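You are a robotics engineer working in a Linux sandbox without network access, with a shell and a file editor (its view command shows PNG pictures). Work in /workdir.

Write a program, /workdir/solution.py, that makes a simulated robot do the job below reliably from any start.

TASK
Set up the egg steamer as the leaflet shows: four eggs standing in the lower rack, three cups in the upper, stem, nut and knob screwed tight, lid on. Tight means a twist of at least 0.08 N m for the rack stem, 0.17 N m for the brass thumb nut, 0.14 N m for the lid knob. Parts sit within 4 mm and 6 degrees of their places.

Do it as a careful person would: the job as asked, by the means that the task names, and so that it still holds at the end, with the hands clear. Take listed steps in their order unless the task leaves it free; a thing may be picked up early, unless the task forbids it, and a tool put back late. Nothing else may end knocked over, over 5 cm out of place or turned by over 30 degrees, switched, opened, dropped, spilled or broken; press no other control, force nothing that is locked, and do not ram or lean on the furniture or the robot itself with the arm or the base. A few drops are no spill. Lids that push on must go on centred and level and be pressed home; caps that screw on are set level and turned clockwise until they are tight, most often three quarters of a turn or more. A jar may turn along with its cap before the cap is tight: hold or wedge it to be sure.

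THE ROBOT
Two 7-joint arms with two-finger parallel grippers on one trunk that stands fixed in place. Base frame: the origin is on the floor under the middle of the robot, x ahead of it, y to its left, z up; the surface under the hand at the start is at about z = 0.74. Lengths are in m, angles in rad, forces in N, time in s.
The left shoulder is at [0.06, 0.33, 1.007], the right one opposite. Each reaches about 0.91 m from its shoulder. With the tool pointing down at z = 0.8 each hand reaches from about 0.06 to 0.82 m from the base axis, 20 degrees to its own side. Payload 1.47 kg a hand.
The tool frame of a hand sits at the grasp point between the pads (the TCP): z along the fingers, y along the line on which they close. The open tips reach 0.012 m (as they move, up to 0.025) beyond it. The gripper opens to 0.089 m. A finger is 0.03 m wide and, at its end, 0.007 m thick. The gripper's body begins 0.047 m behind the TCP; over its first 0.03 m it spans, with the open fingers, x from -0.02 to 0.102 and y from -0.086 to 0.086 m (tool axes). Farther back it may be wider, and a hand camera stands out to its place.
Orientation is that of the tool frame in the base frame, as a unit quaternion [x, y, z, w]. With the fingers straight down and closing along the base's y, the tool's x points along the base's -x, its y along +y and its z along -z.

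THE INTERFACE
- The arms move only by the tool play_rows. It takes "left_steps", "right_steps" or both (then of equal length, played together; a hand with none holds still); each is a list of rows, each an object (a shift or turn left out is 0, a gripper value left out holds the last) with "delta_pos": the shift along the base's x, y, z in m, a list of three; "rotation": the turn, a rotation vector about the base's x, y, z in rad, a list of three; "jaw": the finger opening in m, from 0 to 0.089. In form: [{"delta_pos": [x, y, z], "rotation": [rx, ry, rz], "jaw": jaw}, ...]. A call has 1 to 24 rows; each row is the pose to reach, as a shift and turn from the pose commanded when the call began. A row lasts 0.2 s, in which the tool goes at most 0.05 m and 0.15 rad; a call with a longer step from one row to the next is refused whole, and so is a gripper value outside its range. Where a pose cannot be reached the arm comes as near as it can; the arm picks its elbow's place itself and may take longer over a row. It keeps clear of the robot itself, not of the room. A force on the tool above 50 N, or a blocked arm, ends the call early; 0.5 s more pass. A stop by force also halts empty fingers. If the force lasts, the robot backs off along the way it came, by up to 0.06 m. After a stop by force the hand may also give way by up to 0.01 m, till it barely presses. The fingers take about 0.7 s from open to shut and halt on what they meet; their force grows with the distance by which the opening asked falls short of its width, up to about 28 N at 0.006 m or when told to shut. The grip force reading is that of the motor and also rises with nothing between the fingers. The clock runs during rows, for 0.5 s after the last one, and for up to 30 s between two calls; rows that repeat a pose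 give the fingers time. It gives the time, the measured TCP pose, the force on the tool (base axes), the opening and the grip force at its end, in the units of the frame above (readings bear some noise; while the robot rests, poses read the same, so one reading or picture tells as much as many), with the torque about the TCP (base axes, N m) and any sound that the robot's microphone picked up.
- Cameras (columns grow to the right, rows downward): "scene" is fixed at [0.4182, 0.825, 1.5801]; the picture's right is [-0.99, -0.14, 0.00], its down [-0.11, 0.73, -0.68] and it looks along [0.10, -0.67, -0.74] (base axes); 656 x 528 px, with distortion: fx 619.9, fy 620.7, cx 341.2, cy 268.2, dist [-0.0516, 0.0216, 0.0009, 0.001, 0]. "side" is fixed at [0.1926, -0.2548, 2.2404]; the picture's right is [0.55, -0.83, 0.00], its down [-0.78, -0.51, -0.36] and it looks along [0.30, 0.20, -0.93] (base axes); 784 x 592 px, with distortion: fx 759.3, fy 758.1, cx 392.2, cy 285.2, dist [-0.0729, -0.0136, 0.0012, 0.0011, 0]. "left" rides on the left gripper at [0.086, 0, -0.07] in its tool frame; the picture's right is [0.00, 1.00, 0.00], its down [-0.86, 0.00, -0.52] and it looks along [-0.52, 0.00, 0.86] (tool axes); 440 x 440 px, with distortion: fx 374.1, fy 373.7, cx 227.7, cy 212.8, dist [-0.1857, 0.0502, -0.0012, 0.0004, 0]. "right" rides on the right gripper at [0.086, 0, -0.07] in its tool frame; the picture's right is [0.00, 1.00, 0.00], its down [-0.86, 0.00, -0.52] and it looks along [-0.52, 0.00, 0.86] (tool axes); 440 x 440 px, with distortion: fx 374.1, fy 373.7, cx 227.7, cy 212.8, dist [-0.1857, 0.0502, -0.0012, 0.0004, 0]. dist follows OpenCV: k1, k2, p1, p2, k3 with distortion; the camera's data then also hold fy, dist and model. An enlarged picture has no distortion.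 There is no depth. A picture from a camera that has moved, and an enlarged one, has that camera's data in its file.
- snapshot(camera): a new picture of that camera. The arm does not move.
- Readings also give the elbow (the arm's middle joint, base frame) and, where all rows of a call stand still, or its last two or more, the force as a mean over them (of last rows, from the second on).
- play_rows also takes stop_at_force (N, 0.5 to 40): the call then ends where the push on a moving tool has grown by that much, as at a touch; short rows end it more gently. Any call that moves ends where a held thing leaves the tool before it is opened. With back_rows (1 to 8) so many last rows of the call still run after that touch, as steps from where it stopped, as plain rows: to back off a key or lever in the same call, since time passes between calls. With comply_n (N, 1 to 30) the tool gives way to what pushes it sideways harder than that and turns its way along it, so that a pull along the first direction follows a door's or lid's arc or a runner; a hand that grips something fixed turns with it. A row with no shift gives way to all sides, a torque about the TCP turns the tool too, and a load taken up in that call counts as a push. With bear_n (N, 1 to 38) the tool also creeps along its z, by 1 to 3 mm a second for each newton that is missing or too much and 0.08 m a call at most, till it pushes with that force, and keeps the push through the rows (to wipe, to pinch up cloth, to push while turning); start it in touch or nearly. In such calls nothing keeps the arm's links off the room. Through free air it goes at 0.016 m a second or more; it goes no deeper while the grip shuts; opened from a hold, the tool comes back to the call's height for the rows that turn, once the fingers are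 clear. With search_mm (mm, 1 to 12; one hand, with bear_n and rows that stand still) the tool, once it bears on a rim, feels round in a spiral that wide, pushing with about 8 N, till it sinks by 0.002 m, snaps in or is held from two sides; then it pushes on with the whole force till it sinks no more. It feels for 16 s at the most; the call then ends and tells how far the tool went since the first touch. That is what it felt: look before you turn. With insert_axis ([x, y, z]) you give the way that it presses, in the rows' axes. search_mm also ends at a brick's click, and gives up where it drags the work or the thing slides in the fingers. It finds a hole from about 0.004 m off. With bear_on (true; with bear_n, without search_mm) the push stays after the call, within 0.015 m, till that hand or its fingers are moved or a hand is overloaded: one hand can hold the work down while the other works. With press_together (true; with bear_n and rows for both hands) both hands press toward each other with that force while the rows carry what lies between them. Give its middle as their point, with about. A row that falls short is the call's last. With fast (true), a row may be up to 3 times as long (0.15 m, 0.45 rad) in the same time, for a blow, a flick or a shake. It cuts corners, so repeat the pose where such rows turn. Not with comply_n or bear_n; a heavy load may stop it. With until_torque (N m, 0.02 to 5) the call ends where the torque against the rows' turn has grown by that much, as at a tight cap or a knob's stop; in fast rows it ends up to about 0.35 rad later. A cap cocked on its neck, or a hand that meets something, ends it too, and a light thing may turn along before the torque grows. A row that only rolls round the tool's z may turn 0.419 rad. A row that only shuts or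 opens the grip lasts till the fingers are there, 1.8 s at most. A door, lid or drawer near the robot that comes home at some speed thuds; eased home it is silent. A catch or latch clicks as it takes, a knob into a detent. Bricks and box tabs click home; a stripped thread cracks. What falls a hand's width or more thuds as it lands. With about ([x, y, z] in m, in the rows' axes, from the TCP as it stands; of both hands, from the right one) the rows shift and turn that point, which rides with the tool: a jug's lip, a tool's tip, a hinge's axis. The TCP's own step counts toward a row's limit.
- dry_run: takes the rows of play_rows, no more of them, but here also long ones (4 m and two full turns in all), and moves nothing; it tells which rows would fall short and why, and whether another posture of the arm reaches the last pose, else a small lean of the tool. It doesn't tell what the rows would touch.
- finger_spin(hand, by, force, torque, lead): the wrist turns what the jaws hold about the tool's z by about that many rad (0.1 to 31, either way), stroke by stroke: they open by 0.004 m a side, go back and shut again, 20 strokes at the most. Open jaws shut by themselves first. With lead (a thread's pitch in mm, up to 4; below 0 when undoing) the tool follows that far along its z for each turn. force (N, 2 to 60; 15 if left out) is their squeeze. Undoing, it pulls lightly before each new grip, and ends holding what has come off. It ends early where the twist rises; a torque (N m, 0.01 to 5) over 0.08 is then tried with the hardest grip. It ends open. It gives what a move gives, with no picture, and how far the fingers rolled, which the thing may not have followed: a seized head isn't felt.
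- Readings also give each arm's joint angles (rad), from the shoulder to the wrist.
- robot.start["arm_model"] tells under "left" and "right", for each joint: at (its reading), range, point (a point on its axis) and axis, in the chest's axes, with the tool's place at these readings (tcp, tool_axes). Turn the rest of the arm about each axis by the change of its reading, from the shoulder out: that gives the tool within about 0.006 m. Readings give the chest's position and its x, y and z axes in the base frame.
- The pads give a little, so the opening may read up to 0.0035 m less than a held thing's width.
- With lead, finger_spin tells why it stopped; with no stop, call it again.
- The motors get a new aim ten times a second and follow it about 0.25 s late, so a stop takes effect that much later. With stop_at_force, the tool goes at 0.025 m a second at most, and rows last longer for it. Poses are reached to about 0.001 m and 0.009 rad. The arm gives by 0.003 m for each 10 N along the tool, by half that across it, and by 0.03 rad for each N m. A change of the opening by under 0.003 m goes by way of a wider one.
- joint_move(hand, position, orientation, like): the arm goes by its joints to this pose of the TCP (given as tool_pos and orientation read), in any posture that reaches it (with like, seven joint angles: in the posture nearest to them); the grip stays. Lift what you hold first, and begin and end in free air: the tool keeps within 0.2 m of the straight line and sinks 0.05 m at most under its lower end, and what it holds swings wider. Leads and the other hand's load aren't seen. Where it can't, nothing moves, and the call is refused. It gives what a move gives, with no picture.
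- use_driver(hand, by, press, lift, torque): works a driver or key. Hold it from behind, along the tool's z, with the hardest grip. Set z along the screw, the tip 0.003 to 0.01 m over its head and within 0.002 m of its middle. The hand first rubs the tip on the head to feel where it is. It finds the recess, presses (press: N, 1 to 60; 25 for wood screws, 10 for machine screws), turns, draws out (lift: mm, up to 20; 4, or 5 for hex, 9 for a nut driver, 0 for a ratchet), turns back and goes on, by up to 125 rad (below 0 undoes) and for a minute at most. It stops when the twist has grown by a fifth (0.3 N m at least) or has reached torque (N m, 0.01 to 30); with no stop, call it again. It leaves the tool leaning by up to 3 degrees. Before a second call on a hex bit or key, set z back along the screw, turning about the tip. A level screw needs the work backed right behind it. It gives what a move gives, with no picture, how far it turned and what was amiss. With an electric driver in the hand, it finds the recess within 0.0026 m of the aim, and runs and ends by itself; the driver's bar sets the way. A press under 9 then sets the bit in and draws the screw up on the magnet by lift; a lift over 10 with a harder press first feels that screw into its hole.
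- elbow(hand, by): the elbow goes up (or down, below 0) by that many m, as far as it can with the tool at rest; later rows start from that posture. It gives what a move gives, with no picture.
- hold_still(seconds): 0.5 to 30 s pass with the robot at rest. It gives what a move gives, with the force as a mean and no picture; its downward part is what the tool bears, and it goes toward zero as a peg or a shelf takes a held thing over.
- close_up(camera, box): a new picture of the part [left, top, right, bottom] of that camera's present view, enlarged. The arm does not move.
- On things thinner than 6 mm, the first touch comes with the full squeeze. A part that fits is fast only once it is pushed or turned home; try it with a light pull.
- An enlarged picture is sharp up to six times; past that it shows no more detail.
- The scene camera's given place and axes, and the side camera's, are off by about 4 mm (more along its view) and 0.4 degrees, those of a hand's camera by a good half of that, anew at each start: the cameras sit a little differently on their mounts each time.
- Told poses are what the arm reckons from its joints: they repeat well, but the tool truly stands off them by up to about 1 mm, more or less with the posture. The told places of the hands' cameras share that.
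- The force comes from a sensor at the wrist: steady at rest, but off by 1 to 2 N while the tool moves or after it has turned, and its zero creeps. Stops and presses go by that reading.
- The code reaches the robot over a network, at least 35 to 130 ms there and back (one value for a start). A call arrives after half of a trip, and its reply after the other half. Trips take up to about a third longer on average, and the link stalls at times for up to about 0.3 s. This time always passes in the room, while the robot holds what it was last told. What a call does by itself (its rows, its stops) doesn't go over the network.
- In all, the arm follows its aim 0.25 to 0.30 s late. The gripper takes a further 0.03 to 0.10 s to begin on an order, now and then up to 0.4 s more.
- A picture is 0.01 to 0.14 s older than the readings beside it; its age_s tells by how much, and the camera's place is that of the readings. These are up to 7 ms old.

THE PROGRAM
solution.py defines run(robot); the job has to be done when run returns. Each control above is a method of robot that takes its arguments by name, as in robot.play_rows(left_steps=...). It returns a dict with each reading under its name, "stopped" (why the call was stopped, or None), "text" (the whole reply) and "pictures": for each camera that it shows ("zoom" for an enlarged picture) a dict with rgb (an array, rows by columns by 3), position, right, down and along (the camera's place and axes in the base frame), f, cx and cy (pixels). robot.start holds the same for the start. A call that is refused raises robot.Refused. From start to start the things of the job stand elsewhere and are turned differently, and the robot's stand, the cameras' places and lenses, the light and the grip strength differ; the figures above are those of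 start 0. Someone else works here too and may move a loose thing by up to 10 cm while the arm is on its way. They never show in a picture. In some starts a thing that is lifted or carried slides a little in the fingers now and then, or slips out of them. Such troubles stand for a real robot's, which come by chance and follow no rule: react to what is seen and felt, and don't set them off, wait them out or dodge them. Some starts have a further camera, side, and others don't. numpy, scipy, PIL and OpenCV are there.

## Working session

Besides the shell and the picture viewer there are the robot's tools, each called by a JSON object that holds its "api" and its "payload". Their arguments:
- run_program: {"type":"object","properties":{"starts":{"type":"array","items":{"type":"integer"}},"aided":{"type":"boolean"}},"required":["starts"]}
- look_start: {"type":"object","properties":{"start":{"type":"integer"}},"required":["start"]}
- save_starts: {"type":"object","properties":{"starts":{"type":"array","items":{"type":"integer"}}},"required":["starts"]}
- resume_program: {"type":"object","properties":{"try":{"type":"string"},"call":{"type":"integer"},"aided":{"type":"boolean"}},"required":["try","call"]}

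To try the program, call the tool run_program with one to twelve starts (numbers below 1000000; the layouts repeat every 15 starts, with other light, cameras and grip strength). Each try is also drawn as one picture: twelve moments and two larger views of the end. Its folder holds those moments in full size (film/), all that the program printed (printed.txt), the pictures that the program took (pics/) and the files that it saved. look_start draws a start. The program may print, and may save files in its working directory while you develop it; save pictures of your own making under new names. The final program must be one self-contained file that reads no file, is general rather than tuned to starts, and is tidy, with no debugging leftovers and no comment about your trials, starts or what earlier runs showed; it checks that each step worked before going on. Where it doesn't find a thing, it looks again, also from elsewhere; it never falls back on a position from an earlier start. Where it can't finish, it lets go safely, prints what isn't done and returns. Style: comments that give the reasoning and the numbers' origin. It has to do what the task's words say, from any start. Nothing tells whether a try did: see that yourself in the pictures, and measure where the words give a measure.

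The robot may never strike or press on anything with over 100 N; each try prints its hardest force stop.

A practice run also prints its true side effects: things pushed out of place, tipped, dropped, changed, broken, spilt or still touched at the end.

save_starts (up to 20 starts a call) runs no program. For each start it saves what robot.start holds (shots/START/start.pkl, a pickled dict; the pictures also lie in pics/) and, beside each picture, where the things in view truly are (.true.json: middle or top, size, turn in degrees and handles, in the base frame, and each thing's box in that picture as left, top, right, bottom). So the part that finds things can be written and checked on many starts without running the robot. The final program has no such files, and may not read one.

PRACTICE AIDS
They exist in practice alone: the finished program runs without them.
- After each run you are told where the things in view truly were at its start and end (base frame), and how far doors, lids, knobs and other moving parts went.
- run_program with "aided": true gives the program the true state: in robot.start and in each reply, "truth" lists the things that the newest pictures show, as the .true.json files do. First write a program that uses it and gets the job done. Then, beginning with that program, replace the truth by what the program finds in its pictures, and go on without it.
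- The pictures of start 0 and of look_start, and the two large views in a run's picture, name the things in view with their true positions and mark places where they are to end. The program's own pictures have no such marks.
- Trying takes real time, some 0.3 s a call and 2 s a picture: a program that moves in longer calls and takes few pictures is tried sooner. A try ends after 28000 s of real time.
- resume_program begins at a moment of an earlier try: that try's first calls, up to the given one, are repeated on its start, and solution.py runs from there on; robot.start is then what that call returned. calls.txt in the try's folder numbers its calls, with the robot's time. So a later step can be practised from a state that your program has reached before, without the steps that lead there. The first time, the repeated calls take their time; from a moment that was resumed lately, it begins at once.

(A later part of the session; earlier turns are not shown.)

View /tmp/m.png

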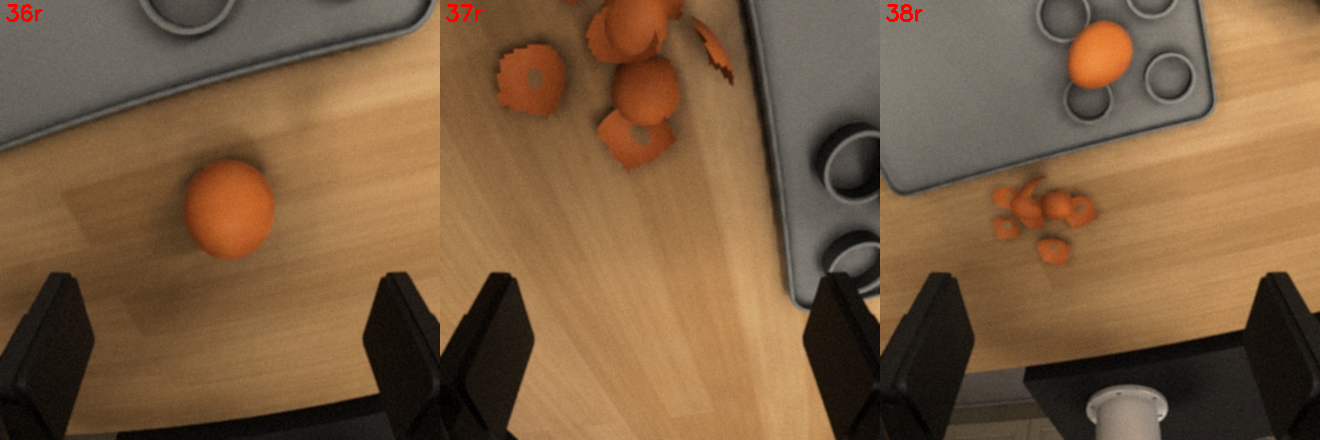

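```bash
cd /workdir; ls; ls dev dev/src runs; wc -l dev/src/*.py; cat dev/build.sh
```

```text
dev
pics
runs
shots
solution.py
start0
dev:
base0.py
build.sh
cal0.py
cal1.py
cal2.py
cal3.py
cal4.py
cal5.py
det.sh
dv.py
ends.py
hooks.py
measure.py
mont.py
resume.sh
show.py
snap
src
sub.py
t_det.py
t_elbow.py
t_plan.py
t_screw.py
t_survey.py
t_x.py

dev/src:
00_head.py
10_shapes.py
12_parts.py
20_vision.py
25_scene.py
30_arm.py
35_plan.py
40_job.py

runs:
002_start0
003_start0
004_start0
005_start0
006_start0
007_start0
007_start15
008_start0
009_start16
009_start17
009_start18
009_start19
009_start20
009_start21
009_start22
009_start23
010_start24
010_start25
010_start26
010_start27
010_start28
010_start29
010_start30
011_start0
011_start16
012_start0
013_start0
014_start0
015_start16
015_start31
016_start0
017_start16
017_start31
018_start0
018_start16
018_start17
018_start20
019_start17
020_start0
020_start16
020_start18
020_start19
020_start20
020_start21
021_start21
022_start22
022_start23
022_start24
022_start25
022_start26
022_start27
022_start28
022_start29
022_start30
022_start32
023_start25
024_start22
024_start23
024_start25
024_start29
024_start32
024_start33
024_start34
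024_start35
024_start36
024_start41
024_start42
024_start44
025_start42
  108 dev/src/00_head.py
  156 dev/src/10_shapes.py
   54 dev/src/12_parts.py
  310 dev/src/20_vision.py
  231 dev/src/25_scene.py
  199 dev/src/30_arm.py
  154 dev/src/35_plan.py
  546 dev/src/40_job.py
 1758 total
#!/bin/bash
# usage: dev/build.sh [extra dev files...]   (no extras = final program)
cd /workdir
python3 - "$@" <<'P'
import sys,glob
parts=[open(f).read().strip('\n') for f in sorted(glob.glob('dev/src/*.py'))+sys.argv[1:]]
open('solution.py','w').write('\n\n\n'.join(parts)+'\n')
compile(open('solution.py').read(),'solution.py','exec')
P
wc -l solution.py
```

```bash
cd /workdir; cat dev/src/00_head.py dev/src/10_shapes.py dev/src/12_parts.py
```

```text
import copy
import functools
import itertools

import cv2
import numpy as np
from scipy.spatial.transform import Rotation

MM = 1e-3
DEG = np.pi / 180
UP = np.array([0.0, 0.0, 1.0])


def unit(v):
    return v / np.maximum(np.linalg.norm(v, axis=-1, keepdims=True), 1e-12)


def turn(rotation_vector):
    return Rotation.from_rotvec(rotation_vector).as_matrix()


def turn_of(matrix):
    return Rotation.from_matrix(matrix).as_rotvec()


def wrap(angle, period=2 * np.pi):
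    return (angle + period / 2) % period - period / 2


def level(heading):
    """The level unit vector with this heading."""
    return np.stack([np.cos(heading), np.sin(heading), 0 * heading], -1)


def heading_of(v):
    return np.arctan2(v[1], v[0])


def angle_between(a, b):
    return np.arctan2(np.linalg.norm(np.cross(a, b)), np.dot(a, b))


def swing(a, b):
    """The shortest turn that takes direction a to direction b."""
    axis = np.cross(a, b)
    if np.linalg.norm(axis) < 1e-9:
        axis = np.cross(a, [0.6, 0.8, 0.1])
    return turn(unit(axis) * angle_between(a, b))


class Pose:
    """A place p and an orientation R (its axes are the columns)."""

    def __init__(self, p, R=None):
        self.p = np.array(p, float)
        self.R = np.eye(3) if R is None else np.array(R, float)

    def __matmul__(self, other):
        return Pose(self.p + self.R @ other.p, self.R @ other.R)

    def inverse(self):
        return Pose(-self.R.T @ self.p, self.R.T)

    def out(self, points):
        return np.asarray(points) @ self.R.T + self.p

    def into(self, points):
        return (np.asarray(points) - self.p) @ self.R

    def shifted(self, by):
        return Pose(self.p + by, self.R)

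    def turned(self, R, about=None):
        about = self.p if about is None else about
        return Pose(about + R @ (self.p - about), R @ self.R)

    def toward(self, other, share):
        return Pose(self.p + share * (other.p - self.p), turn(share * turn_of(other.R @ self.R.T)) @ self.R)

    @property
    def axis(self):
        return self.R[:, 2]

    @property
    def tilt(self):
        return angle_between(self.axis, UP)

    @property
    def yaw(self):
        return heading_of((swing(self.axis, UP) @ self.R)[:, 0])


def upright(p, yaw=0.0):
    return Pose(p, turn(UP * yaw))


def ramp(value, low, high):
    return np.clip((value - low) / (high - low), 0, 1)


def grid(*axes):
    """All combinations of the values, as rows."""
    return np.stack(np.meshgrid(*axes, indexing="ij"), -1).reshape(-1, len(axes))


def span(half, step):
    """Values from -half to half that include zero."""
    return np.arange(-round(half / step), round(half / step) + 1) * step


# ---------------------------------------------------------------------------------------------------------------
# The parts. All are turned shapes, so one outline (radius, height above the foot) gives a part's edges in a picture,
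# what it hides, and the room that it takes. The figures, in mm, are measured in close views from several sides.
# ---------------------------------------------------------------------------------------------------------------

def dotted(a, b, spacing):
    count = int(np.ceil(np.linalg.norm(b - a) / spacing))
    return a + (b - a) * (np.arange(count)[:, None] + 0.5) / count


def wired(wires, spacing):
    """Points along straight edges, and the edges' directions."""
    points = [dotted(a, b, spacing) for a, b in wires]
    return np.vstack(points), unit(np.repeat(wires[:, 1] - wires[:, 0], [len(p) for p in points], 0))


class Shape:
    def __init__(self, name, outline, holes=None, wires=(), folds=0, skip=(), tint=None, rests=(), grip=None):
        """outline runs out along the foot, up the outside and back in. holes is (count, pitch radius, radius, height,
        heading of the first). wires are further straight edges. The shape repeats `folds` times in a turn (0: it is
        round). skip lists corners of the outline that show no edge. tint names its colour, and rests are the tilts in
        degrees at which it lies when it has fallen over."""
        self.name, self.folds, self.tint, self.rests, self.grip = name, folds, tint, np.array(rests) * DEG, grip
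        self.outline = np.array(outline, float) * MM
        self.holes, self.wires = holes, np.array(wires, float).reshape(-1, 2, 3) * MM
        self.radius, self.height = self.outline.max(0)
        self.middle = UP * self.height / 2
        self.start, self.step = self.outline, np.roll(self.outline, -1, 0) - self.outline
        self.normal = unit(self.step[:, ::-1] * [1, -1])
        self.real = 2 * self.start[:, 0] + self.step[:, 0] > 0  # all but the piece on the axis
        self.outer = self.real & (self.normal[:, 0] > -1e-6)
        before = np.roll(self.normal, 1, 0)
        sharp = ((before * self.normal).sum(1) < np.cos(32 * DEG)) & (self.start[:, 0] > 0)
        convex = before[:, 0] * self.normal[:, 1] > before[:, 1] * self.normal[:, 0]
        self.blunt = ~sharp & convex & self.outer & np.roll(self.outer, 1)
        # An edge is a row: where it starts (radius, height, angle), how these change along it, and the way out of the
        # part there (radial, upward).
        self.circles = np.array([[*self.start[k], 0, 0, 0, 2 * np.pi, *unit(before[k] + self.normal[k])]
                                 for k in np.flatnonzero(sharp) if k not in skip]).reshape(-1, 8)

    def hole_centres(self):
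        count, pitch, _, height, first = self.holes
        return level(first * DEG + np.arange(count) * 2 * np.pi / count) * pitch * MM + UP * height * MM

    def edges(self, eye, spacing, plain=False):
        """Points on the edges seen from `eye`, and the edges' directions there, all in the part's own frame. plain
        leaves out what depends on how the part is turned about its axis."""
        # A side shows as an outline where it turns away from the eye: `limit` round from the eye's direction. Where
        # that angle jumps at a blunt corner, the outline runs along the corner.
        nr, nz = np.maximum(self.normal[:, 0], 1e-6), self.normal[:, 1]
        cosine = (self.start[:, 0] - nz * (eye[2] - self.start[:, 1]) / nr) / max(np.hypot(eye[0], eye[1]), 1e-6)
        limit = np.arccos(np.clip(cosine, -1, 1))
        sides = np.c_[self.start, limit, self.step, 0 * limit, self.normal][self.outer & (np.abs(cosine) < 1)]
        arcs = np.c_[self.start, limit, 0 * self.step, np.roll(limit, 1) - limit, self.normal][self.blunt]
        rows = np.vstack([sides, arcs])
        rows = np.vstack([self.circles, rows, rows * [1, 1, -1, 1, 1, -1, 1, 1]])
        centres = np.zeros((len(rows), 3))
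        if self.holes and not plain:
            rows = np.vstack([rows] + [[self.holes[2] * MM, 0, 0, 0, 0, 2 * np.pi, 0, 1]] * self.holes[0])
            centres = np.vstack([centres, self.hole_centres()])
        slant = np.linalg.norm(unit(eye - self.middle)[:2])
        lengths = slant * np.hypot(rows[:, 3], rows[:, 4]) + np.abs(rows[:, 0] * rows[:, 5])
        counts = np.minimum(np.round(lengths / spacing + 0.1), 160).astype(int)
        row = np.repeat(np.arange(len(rows)), counts)
        share = (np.arange(len(row)) - (counts.cumsum() - counts)[row] + 0.5) / counts[row]
        r, z, angle = (rows[row, :3] + share[:, None] * rows[row, 3:6]).T[..., None]
        dr, dz, turning, nr, nz = rows[row, 3:].T[..., None]
        out = level(heading_of(eye) + angle[:, 0])
        points = centres[row] + r * out + z * UP
        along = dr * out + dz * UP + turning * out[:, [1, 0, 2]] * [-1, 1, 0]
        outward = nr * out + nz * UP
        if len(self.wires) and not plain:
            more, ways = wired(self.wires, spacing)
            points, along, outward = np.vstack([points, more]), np.vstack([along, ways]), np.vstack([outward, 0 * more])
        seen = ~self.hides(points + 0.2 * MM * outward, eye)
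        return points[seen], unit(along[seen])

    def hides(self, points, eye):
        """Whether the line from each point to the eye cuts one of the cones or flats that the outline sweeps."""
        d = eye - points
        a = (d[:, :2] ** 2).sum(1)[:, None]
        b = (points[:, :2] * d[:, :2]).sum(1)[:, None]
        c = (points[:, :2] ** 2).sum(1)[:, None]
        (r0, z0), (dr, dz) = self.start[self.real].T, self.step[self.real].T
        dz = np.where(np.abs(dz) < 1e-6, 1e-6, dz)
        # Along the ray, the share s of the outline's piece is linear in t, and so is the radius there.
        s0, s1 = (points[:, 2:] - z0) / dz, d[:, 2:] / dz
        e, f = r0 + dr * s0, dr * s1
        qa, qb, qc = a - f * f, b - e * f, c - e * e
        square = qb * qb - qa * qc
        hit = np.zeros(square.shape, bool)
        for sign in (-1, 1):
            t = (-qb + sign * np.sqrt(np.maximum(square, 0))) / np.where(np.abs(qa) < 1e-15, 1e-15, qa)
            s = s0 + s1 * t
            hit |= (square > 0) & (t > 0) & (t < 1) & (s >= 0) & (s <= 1)
        return hit.any(1)

    @functools.lru_cache(None)
    def skin(self, spacing):
        """Points spread over the surface (own frame)."""
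        points = [dotted(a, b, spacing) for a, b in self.wires]
        for start, step in zip(self.start[self.real], self.step[self.real]):
            count = int(np.ceil(np.linalg.norm(step) / spacing))
            for r, z in start + step * np.arange(count)[:, None] / count:
                around = max(1, int(np.ceil(2 * np.pi * r / spacing)))
                points.append(r * level(np.arange(around) * 2 * np.pi / around) + z * UP)
        return np.vstack(points)

    @property
    def inner(self):
        """Points that lie well within the outline from every side, and so show the part's colour."""
        return self.middle + 0.8 * (self.skin(self.radius / 3) - self.middle)

    def headings(self, tilt):
        """The ways in which it is sought lying at this tilt. The slimmer it is, the more it takes."""
        count = 16 * max(1, round(self.height / self.radius / 3)) if 0 < tilt < 3 else 1
        return np.arange(count) * 2 * np.pi / count

    def lowest(self, pose):
        """The height of the part's lowest point. The egg rack's legs are not in its outline, but its foot is theirs."""
        return pose.p[2] + min((self.outline @ [-np.sin(pose.tilt), np.cos(pose.tilt)]).min(), 0)


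class Board:
    """A flat thing with straight edges: its corners, the edges that show, and a rim that stands round it."""
    folds, tint, rests, middle, height = 1, "grey", (), np.zeros(3), 0.0

    def __init__(self, name, corners, wires):
        self.name, self.corners, self.wires = name, np.array(corners, float) * MM, np.array(wires, float) * MM
        self.radius = np.abs(self.corners[:, :2]).max()
        rim = wired(self.wires, 0.02)[0]
        self.inner = rim + 0.1 * (self.corners.mean(0) - rim)

    def headings(self, tilt):
        return span(8 * DEG, 4 * DEG)

    def covers(self, points):
        return ((points[..., :2] > self.corners[0, :2]) & (points[..., :2] < self.corners[2, :2])).all(-1)

    def edges(self, eye, spacing, plain=False):
        return wired(self.wires, 3 * spacing)

    def hides(self, points, eye):
        a, b, _, d = self.corners
        sight = eye - points
        share = ((a - points) @ np.cross(b - a, d - a)) / (sight @ np.cross(b - a, d - a) + 1e-12)
        on = (points + share[:, None] * sight - a) @ np.transpose([side / (side @ side) for side in (b - a, d - a)])
        return (share > 0.02) & (share < 1) & ((on > 0) & (on < 1)).all(1)

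    @functools.lru_cache(None)
    def skin(self, spacing):
        a, b, _, d = self.corners
        sheet = dotted(a, b, spacing)[:, None] + dotted(0 * a, d - a, spacing)
        return np.vstack([sheet.reshape(-1, 3)] + [dotted(a, b, spacing) for a, b in self.wires])
class Grip:
    """Where a part is held: across `width`, round the point `height` up its axis (or as far out as `wall`), which lies
    one of `depths` behind the fingertips; the deeper the better. The hand stays above `floor`, to clear the part's own
    plate. gentle: it is not to be squeezed hard."""

    def __init__(self, width, height, depths, wall=0, floor=-np.inf, gentle=False):
        self.width, self.height, self.depths, self.wall = width * MM, height * MM, np.array(depths) * MM, wall * MM
        self.floor, self.gentle = floor * MM, gentle


def egg_outline():
    """44 by 56 mm and widest 25.5 mm above the blunt end; the pointed half is slimmer than an ellipse."""
    low, high = np.linspace(0, np.pi / 2, 8), np.linspace(0, np.pi / 2, 9)[1:]
    return np.r_[np.c_[22 * np.sin(low), 25.5 - 25.5 * np.cos(low)],
                 np.c_[22 * np.cos(high) * (1 - 0.06 * np.sin(high)), 25.5 + 30.7 * np.sin(high)]].round(3)


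def stud(foot, top):
    """An M6 stud with its chamfer."""
    return [(3, foot), (3, top - 1), (2, top), (0, top)]


HANDLES = ([[(side * x, -13, 42), (side * x, 13, 42)] for side in (-1, 1) for x in (117.5, 123.5)]
           + [[(side * 93, y, 42), (side * 112, y, 42)] for side in (-1, 1) for y in (-29.5, -23.5, 23.5, 29.5)])

POT = Shape("pot", [(0, 0), (84, 0), (89, 8), (90.3, 52), (87.8, 52), (87, 5), (0, 5)], wires=HANDLES, folds=2,
            skip=(1, 2, 5))
EGG_RACK = Shape("egg rack", [(0, 12), (83, 12), (83, 15), (7.9, 15), (7.9, 40)] + stud(40, 51),
                 holes=(4, 51, 17.2, 15, 45), folds=4, skip=(1,), grip=Grip(16, 30, (10, 7, 4, 1), floor=17))
STEM = Shape("stem", [(0, 0), (7.4, 0), (7.4, 51.8)] + stud(51.8, 77), tint="grey", rests=(90,),
             grip=Grip(14.8, 38, (14, 9, 5, 3)))
EGG = Shape("egg", egg_outline(), tint="brown", rests=(35, 65, 100), grip=Grip(44, 25.5, (13, 11, 8.5, 6), gentle=True))
RING = Shape("ring", [(83.7, 0), (86.5, 0), (86.5, 6), (90.3, 6), (90.3, 78), (87.8, 78), (87.8, 10.5), (83.7, 10.5)],
             skip=(0, 1, 2), grip=Grip(2.5, 64, (15, 10), wall=89, floor=40))
CUP_RACK = Shape("cup rack", [(3.5, 0), (83, 0), (83, 3), (9, 3), (9, 16), (4.5, 16), (3.5, 15)],
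                 holes=(3, 49, 24.1, 3, 0), folds=3, skip=(0, 1, 6), grip=Grip(18, 11, (6, 4.5, 3, 1.5), floor=4.5))
NUT = Shape("nut", [(4, 0), (12.1, 0), (12.9, 0.8), (12.9, 12.3), (12.2, 13), (3.7, 13), (3.3, 12.3), (3.3, 0.7)],
            skip=(0, 1, 4, 6, 7), tint="yellow", rests=(90,), grip=Grip(26, 8.5, (6.5, 5, 3.5, 2)))
CUP = Shape("cup", [(0, 0), (19.2, 0), (24.2, 15.5), (27, 15.5), (27, 24.6), (24.5, 24.6), (18, 2.5), (0, 2.5)],
            tint="yellow", rests=(63, 180), grip=Grip(54, 21.5, (10, 4, 3, 2, 1)))
# The lid hangs by its stud: the boss under that stands too little above the glass to give a hold.
LID = Shape("lid", [(0, 0), (84, 0), (84, 6), (91.8, 6), (91.8, 9.7), (84.2, 9.7), (84.1, 9.6), (60, 17.5), (30, 23),
                    (11.7, 24.5), (11.7, 31)] + stud(31, 42), skip=(1, 2, 3, 6), grip=Grip(6, 38, (5.5, 4, 3), floor=31.5))
KNOB = Shape("knob", [(0, 0), (10.8, 0), (10.8, 12), (17.9, 16), (17.9, 23.2), (17.5, 24.6), (16.5, 25.6), (15.1, 26),
                      (0, 26)], skip=(2, 3), tint="black", rests=(66, 180), grip=Grip(35.8, 19.5, (11, 8, 6, 4)))

# What stands about them: the rings on the egg tray, the trays and the leaflet.
EGG_HOLDER = Shape("egg holder", [(17.3, 0), (20.3, 0), (20.3, 12.5), (17.3, 12.5)], skip=(0,), tint="grey")
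TRAY_FLOOR = 4 * MM
TRAY = Board("tray", [(-163, -158, 4), (163, -158, 4), (163, 158, 4), (-163, 158, 4)],
             [[(x, -152, 10), (x, 152, 10)] for x in (-164, -161, 161, 164)]
             + [[(-157, y, 10), (157, y, 10)] for y in (-159, -156, 156, 159)])
LEAFLET = Board("leaflet", [(-30, -212, 5), (-30, 212, 5), (155, 212, 260), (155, -212, 260)],
                [[(-30, -212, 5), (-30, 212, 5)]] + [[(-30, y, 5), (44, y, 107)] for y in (-212, 212)])
```

```bash
cd /workdir; cat dev/src/20_vision.py
```

```text
# ---------------------------------------------------------------------------------------------------------------
# Pictures, and fitting shapes to their edges.
# ---------------------------------------------------------------------------------------------------------------

class View:
    """A picture with its camera. The camera's frame has x to the right, y down and z along the view."""

    def __init__(self, picture, wood=None):
        self.rgb = picture["rgb"]
        axes = np.stack([picture["right"], picture["down"], picture["along"]], 1)
        self.camera = self.told = Pose(picture["position"], Rotation.from_matrix(axes).as_matrix())
        self.focal = np.array([picture["f"], picture.get("fy", picture["f"])], float)
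        self.centre = np.array([picture["cx"], picture["cy"]], float)
        self.dist = np.array(picture.get("dist", np.zeros(5)), float)
        self.size = np.array(self.rgb.shape[1::-1])
        self.blocked = np.zeros(self.rgb.shape[:2], np.uint8)
        self.smooth = cv2.GaussianBlur(self.rgb.astype(np.float32), (0, 0), 0.8)
        self._directions, self._tints = {}, None
        # Red over green and green over blue, as logarithms, hardly change between sun and shade.
        logs = np.log(self.smooth + 8)
        self.chroma, self.light = logs[..., :2] - logs[..., 1:], logs[..., 1]
        self.wood = self.wood_chroma() if wood is None else wood

    def wood_chroma(self):
        """The table's colour, which shows this camera's cast. It is about (0.23, 0.34), give or take 0.1."""
        alike = self.chroma[(np.abs(self.chroma - [0.25, 0.42]) < [0.2, 0.27]).all(2)]
        return np.median(alike, 0) if len(alike) > 5000 else np.array([0.23, 0.34])

    def tint(self, name):
        """How much each pixel has this colour, from 0 to 1. Against the table, eggs stand at (0.33, 0.30), cups and
        brass at (0.1, 0.7), and all that is white, grey or black at (-0.21, -0.33)."""
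        if self._tints is None:
            red, yellow = np.moveaxis(self.chroma - self.wood, 2, 0).astype(np.float32)
            grey = ramp(-red - yellow, 0.2, 0.35)
            darker = np.float32(np.median(self.light[self.blocked == 0])) - self.light
            self._tints = {"brown": ramp(red, 0.08, 0.18) * ramp(red - yellow, -0.3, -0.15),
                           "yellow": ramp(yellow - np.maximum(red, 0), 0.1, 0.25),
                           "grey": grey, "black": grey * ramp(darker, 0.3, 0.6)}
        return self._tints[name]

    def specks(self, size):
        """How much each pixel differs in brightness from most of those within `size` pixels, from 0 to 1."""
        light = (45 * self.light).astype(np.uint8)
        return ramp(cv2.absdiff(light, cv2.medianBlur(light, int(size) | 1)) / np.float32(45), 0.06, 0.25)

    def project(self, points, camera=None):
        q = (camera or self.camera).into(points)
        depth = np.maximum(q[..., 2], 1e-3)
        x, y = q[..., 0] / depth, q[..., 1] / depth
        if self.dist.any():
            k1, k2, p1, p2, k3 = self.dist
            r2 = np.minimum(x * x + y * y, 1.2)  # the lens model folds back far outside the picture
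            gain = 1 + r2 * (k1 + r2 * (k2 + r2 * k3))
            x, y = (x * gain + 2 * p1 * x * y + p2 * (r2 + 2 * x * x),
                    y * gain + 2 * p2 * x * y + p1 * (r2 + 2 * y * y))
        return np.stack([x, y], -1) * self.focal + self.centre

    def rays(self, pixels):
        matrix = np.array([[self.focal[0], 0, self.centre[0]], [0, self.focal[1], self.centre[1]], [0, 0, 1]])
        flat = cv2.undistortPoints(np.array(pixels, float).reshape(-1, 1, 2), matrix, self.dist)[:, 0]
        return unit(np.c_[flat, np.ones(len(flat))]) @ self.camera.R.T

    def on_plane(self, pixels, z):
        rays = self.rays(pixels)
        return self.camera.p + rays * ((z - self.camera.p[2]) / np.minimum(rays[:, 2], -1e-3))[:, None]

    def pixel_size(self, point):
        return max(self.camera.into(point)[2], 0.02) / self.focal[0]

    def shows(self, pixels, margin=2):
        inside = ((pixels >= margin) & (pixels <= self.size - 1 - margin)).all(-1)
        index = np.clip(pixels, 0, self.size - 1).round().astype(int)
        return inside & (self.blocked[index[..., 1], index[..., 0]] == 0)

    def block(self, corners):
        """Leaves out the part of the picture that a convex body (a finger) covers."""
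        corners = corners[self.camera.into(corners)[:, 2] > 0.01]
        if len(corners) > 2:
            hull = cv2.convexHull(np.clip(self.project(corners), -9000, 9000).round().astype(np.int32))
            cv2.fillConvexPoly(self.blocked, hull, 1)

    def without(self, things):
        """A copy that leaves out all within 3 mm of these things' edges."""
        view = copy.copy(self)
        view.blocked, view._directions = self.blocked.copy(), {}
        for thing in things:
            points = thing.pose.out(thing.shape.edges(thing.pose.into(self.camera.p), 1 * MM)[0])
            for point in points[self.sees(points)]:
                cv2.circle(view.blocked, self.project(point).round().astype(int).tolist(),
                           round(3 * MM / self.pixel_size(point)), 1, -1)
        return view

    def sample(self, image, pixels):
        flat = pixels.reshape(-1, pixels.shape[-2], 2).astype(np.float32)
        values = cv2.remap(image, flat, None, cv2.INTER_LINEAR, borderMode=cv2.BORDER_REPLICATE)
        return values.reshape(pixels.shape[:-1] + image.shape[2:])

    def directions(self, blur):
        """Edge strength times (cos, sin) of twice the edge's angle: light-on-dark and dark-on-light count alike, as
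        steel mirrors its surroundings, and clutter averages to nothing."""
        if blur not in self._directions:
            gx, gy = (cv2.Scharr(self.smooth, -1, *d, scale=1 / 32) for d in ((1, 0), (0, 1)))
            xx, yy, xy = (gx * gx).mean(2), (gy * gy).mean(2), (gx * gy).mean(2)
            floor = (FAINT + FAINT_SHARE * self.smooth.mean(2)) ** 2
            field = np.dstack([xx - yy, 2 * xy]) / (xx + yy + floor)[..., None]
            field[self.blocked > 0] = 0
            self._directions[blur] = cv2.GaussianBlur(field, (0, 0), blur) if blur else field
        return self._directions[blur]

    def outline(self, shape, pose, spacing, plain=False):
        """The part's edges every `spacing` pixels: points (own frame), their pixels, and the edges' normals there."""
        own, along = shape.edges(pose.into(self.camera.p), spacing * self.pixel_size(pose.out(shape.middle)), plain)
        pixels = self.project(pose.out(own))
        return own, pixels, unit(self.project(pose.out(own + 1e-4 * along)) - pixels)[:, ::-1] * [1, -1]

    def sees(self, points, others=()):
        seen = self.shows(self.project(points)) & (self.camera.into(points)[:, 2] > 0.02)
        sight = unit(points - self.camera.p)
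        for other in others:
            way = other.middle - self.camera.p
            near = seen & (way @ way - (sight @ way) ** 2 < (1.5 * other.shape.radius + other.shape.middle[2]) ** 2)
            if near.any():
                seen[near] = ~other.shape.hides(other.pose.into(points[near]), other.pose.into(self.camera.p))
        return seen


# An edge counts half where the picture changes by this many levels a pixel, plus this share of its brightness:
# about three times the grain.
FAINT, FAINT_SHARE = 1.5, 0.015


class Edges:
    """The picture's edge peaks along the normals of one part's outline, in one view."""

    def __init__(self, view, shape, pose, reach, plain=False, others=()):
        self.view = view
        outline = view.outline(shape, pose, 4.0, plain)
        seen = view.sees(pose.out(outline[0]), others)
        self.own, self.pixels, self.normals = (a[seen] for a in outline)
        self.count = len(self.own)
        self.seen = self.count / max(len(seen), 1)
        if not self.count:
            return
        steps = np.arange(-np.ceil(reach) - 2, np.ceil(reach) + 2.1, 0.5)
        line = self.pixels[:, None] + steps[:, None] * self.normals[:, None]
        along = self.normals[:, None, ::-1] * [1, -1]
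        left, middle, right = (view.sample(view.smooth, line + k * along) for k in (-1, 0, 1))
        colour = (left + middle + right) / 3
        across = np.sqrt(((colour[:, 2:] - colour[:, :-2]) ** 2).mean(2))
        sideways = np.sqrt(((right - left)[:, 1:-1] ** 2).mean(2)) / 2
        floor = FAINT + FAINT_SHARE * colour[:, 1:-1].mean(2)
        a, b, c = across[:, :-2], across[:, 1:-1], across[:, 2:]
        strength = (across ** 2 / (across ** 2 + floor ** 2 + 6 * sideways ** 2))[:, 1:-1]
        self.strength = np.where((b > a) & (b >= c) & view.shows(line[:, 2:-2], 1), strength, 0)
        self.offsets = steps[2:-2] + 0.25 * np.clip((a - c) / np.minimum(a - 2 * b + c, -1e-6), -1, 1)

    def moved(self, pose, camera=None):
        """How far each point lies along its normal when the part or the camera has this pose."""
        return ((self.view.project(pose.out(self.own), camera) - self.pixels) * self.normals).sum(1)

    def pull(self, moved, width):
        """For each point: the way to the peaks within about `width` pixels, and how much that counts."""
        gap = self.offsets - moved[:, None]
        weight = self.strength ** 2 * np.exp(-0.5 * (gap / width) ** 2)
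        total = weight.sum(1)
        return (weight * gap).sum(1) / np.maximum(total, 1e-9), total / (total + 0.15)

    def support(self, moved, width=1.0):
        """For each point: how strong an edge lies on it, from 0 to 1."""
        return (self.strength * np.exp(-0.5 * ((self.offsets - moved[..., None]) / width) ** 2)).max(-1)


def settle(residuals, state, apply, priors, widths, total=0.0):
    """Gauss-Newton on the pulls of the edges, which reach less and less far. residuals(state) lists (Edges, offsets);
    priors are the sizes that the steps are expected to have in all (zero holds one fixed), of which `total` is already
    made. Gives the state and the new total."""
    free, probes = np.flatnonzero(priors), 1e-5 * np.eye(len(priors))
    total = total + np.zeros(len(priors))
    for width in widths:
        now = residuals(state)
        gap, weight = (np.concatenate(a) for a in zip(*(edges.pull(moved, width) for edges, moved in now)))
        base = np.concatenate([moved for _, moved in now])
        slopes = np.stack([np.concatenate([moved for _, moved in residuals(apply(state, probes[k]))]) - base
                           for k in free], 1) / 1e-5
        weighted = slopes * (weight / (2 * width ** 2))[:, None]  # halved: neighbouring points share their errors
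        step = np.zeros(len(priors))
        step[free] = np.linalg.solve(weighted.T @ slopes + np.diag(priors[free] ** -2.0),
                                     weighted.T @ gap - total[free] / priors[free] ** 2)
        state, total = apply(state, step), total + step
    return state, total


class Thing:
    """A part somewhere. score tells how well the pictures bear that out, seen how much of its outline they show (1 is
    one whole outline)."""

    def __init__(self, shape, pose, score=0.0, seen=0.0):
        self.shape, self.pose, self.score, self.seen = shape, pose, score, seen
        self.place = None  # in the steamer, once it is there

    @property
    def middle(self):
        return self.pose.out(self.shape.middle)

    def apart(self, other):
        return np.linalg.norm((self.middle - other.middle)[:2])

    def twin_of(self, other):
        """Whether both stand for the same real thing."""
        return self.shape is other.shape and self.apart(other) < max(self.shape.radius, self.shape.height / 2)


def score_of(thing):
    return thing.score


def showing(views, shape, pose, most=5):
    """The views whose field comes within the part's size of it, those that have it nearest their middle first."""
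    middle = pose.out(shape.middle)
    off = [np.abs(view.project(middle) - view.size / 2).max() - shape.radius / view.pixel_size(middle)
           if view.camera.into(middle)[2] > 0.03 else np.inf for view in views]
    return [views[k] for k in np.argsort(off)[:most] if off[k] < views[k].size[0] / 2]


def judge(shape, pose, views, others=(), plain=False):
    """The share of the outline that lies on edges, lessened where the colour inside is wrong. Each view counts by how
    much of the outline it shows, and a tenth of an outline is added as unsupported, so that a scrap proves little.
    Views from different sides disagree by up to a millimetre, so each may be shifted that far."""
    support = seen = 0.0
    for view in showing(views, shape, pose):
        slack = 0.7 * MM / view.pixel_size(pose.out(shape.middle)) * (len(views) > 1)
        edges = Edges(view, shape, pose, 2 + slack, plain, others)
        if edges.count:
            share = edges.support(slack * grid(*[span(1, 0.5)] * 2) @ edges.normals.T).mean(1).max()
            if shape is STEM:  # its steel takes on any colour, and its flanks fade into what they mirror
                share *= 1.15
            elif shape.tint:
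                points = pose.out(shape.inner)
                points = points[view.sees(points, others)]
                if len(points):
                    share *= 0.3 + 0.7 * view.sample(view.tint(shape.tint), view.project(points)[None]).mean()
            support, seen = support + share * edges.seen, seen + edges.seen
    return Thing(shape, pose, support / (seen + 0.1), seen)


def fit(shape, pose, views, priors, others=(), axes=np.eye(3), plain=False):
    """Moves the part onto its edges from a few pixels off. priors (mm and degrees) say how far it may be expected to
    shift along `axes` and to turn about them."""
    priors, total = np.array(priors, float) * np.repeat([MM, DEG], 3), 0.0

    def apply(pose, step):
        return pose.turned(turn(axes @ step[3:]), pose.out(shape.middle)).shifted(axes @ step[:3])

    for reach, widths in ((7, (3, 2.5, 2)), (4, (1.5, 1.5, 1)), (3, (1, 1))):
        found = [Edges(view, shape, pose, reach, plain, others) for view in showing(views, shape, pose)]
        found = [edges for edges in found if edges.count]
        if found:
            pose, total = settle(lambda pose: [(edges, edges.moved(pose)) for edges in found], pose, apply, priors,
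                                 widths, total)
    return judge(shape, pose, views, others, plain)


def match(shape, pose, shifts, views, step, others=(), plain=False):
    """For each shift of the pose, `step` apart: how well the pictures' edges run along the outline, roughly."""
    total, count = np.zeros(len(shifts)), np.zeros(len(shifts))
    for view in showing(views, shape, pose, 3):
        own, pixels, normals = view.outline(shape, pose, 5.0, plain)
        usable = np.flatnonzero(view.sees(pose.out(own), others) | ~view.shows(pixels))
        usable = usable[::1 + len(usable) // 90]
        if len(usable):
            pixels = view.project(pose.out(own[usable]) + shifts[:, None])
            blur = float(np.clip(round(0.5 * step / view.pixel_size(pose.out(shape.middle)) + 0.4), 1, 6))
            x, y = normals[usable].T
            along = (view.sample(view.directions(blur), pixels) * np.c_[x * x - y * y, 2 * x * y]).sum(2)
            shown = view.shows(pixels)
            total, count = total + (along * shown).mean(1), count + shown.mean(1)
    return total / (count + 0.3)


def best_match(shape, poses, shifts, views, step, others=(), plain=False, keep=1):
    """The `keep` poses that match best, each at its best shift."""
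    scores = np.array([match(shape, pose, shifts, views, step, others, plain) for pose in poses])
    return [poses[k].shifted(shifts[scores[k].argmax()]) for k in np.argsort(-scores.max(1))[:keep]]


def align(views, things):
    """Each hand's camera is also turned by some tenths of a degree, about the pads by which its place was set. Views of
    the same large parts from different sides tell by how much. Gives the corrected mounts."""
    sides = sorted({view.side for view in views})
    pads = CAMERA.into([0, 0, 0.005])

    def apply(state, step):
        turns, shifts = step[:3 * len(sides)].reshape(-1, 3), step[3 * len(sides):].reshape(-1, 3)
        return ({side: state[0][side].turned(turn(by), pads) for side, by in zip(sides, turns)},
                [pose.shifted(by) for pose, by in zip(state[1], shifts)])

    state = {view.side: view.told.inverse() @ view.camera for view in views}, [thing.pose for thing in things]
    priors, total = np.r_[np.full(3 * len(sides), 0.25 * DEG), np.tile([3 * MM, 3 * MM, 0], len(things))], 0.0
    for reach, widths in ((5, (2, 2, 1.5)), (3, (1, 1))):
        found = [(k, Edges(view, thing.shape, state[1][k], reach, others=things[:k] + things[k + 1:]))
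                 for k, thing in enumerate(things) for view in showing(views, thing.shape, thing.pose)]
        state, total = settle(lambda state: [(edges, edges.moved(state[1][k], edges.view.told @ state[0][edges.view.side]))
                                             for k, edges in found if edges.count], state, apply, priors, widths, total)
        for view in views:
            view.camera = view.told @ state[0][view.side]
    for thing, pose in zip(things, state[1]):
        thing.pose = pose
    return state[0]
```

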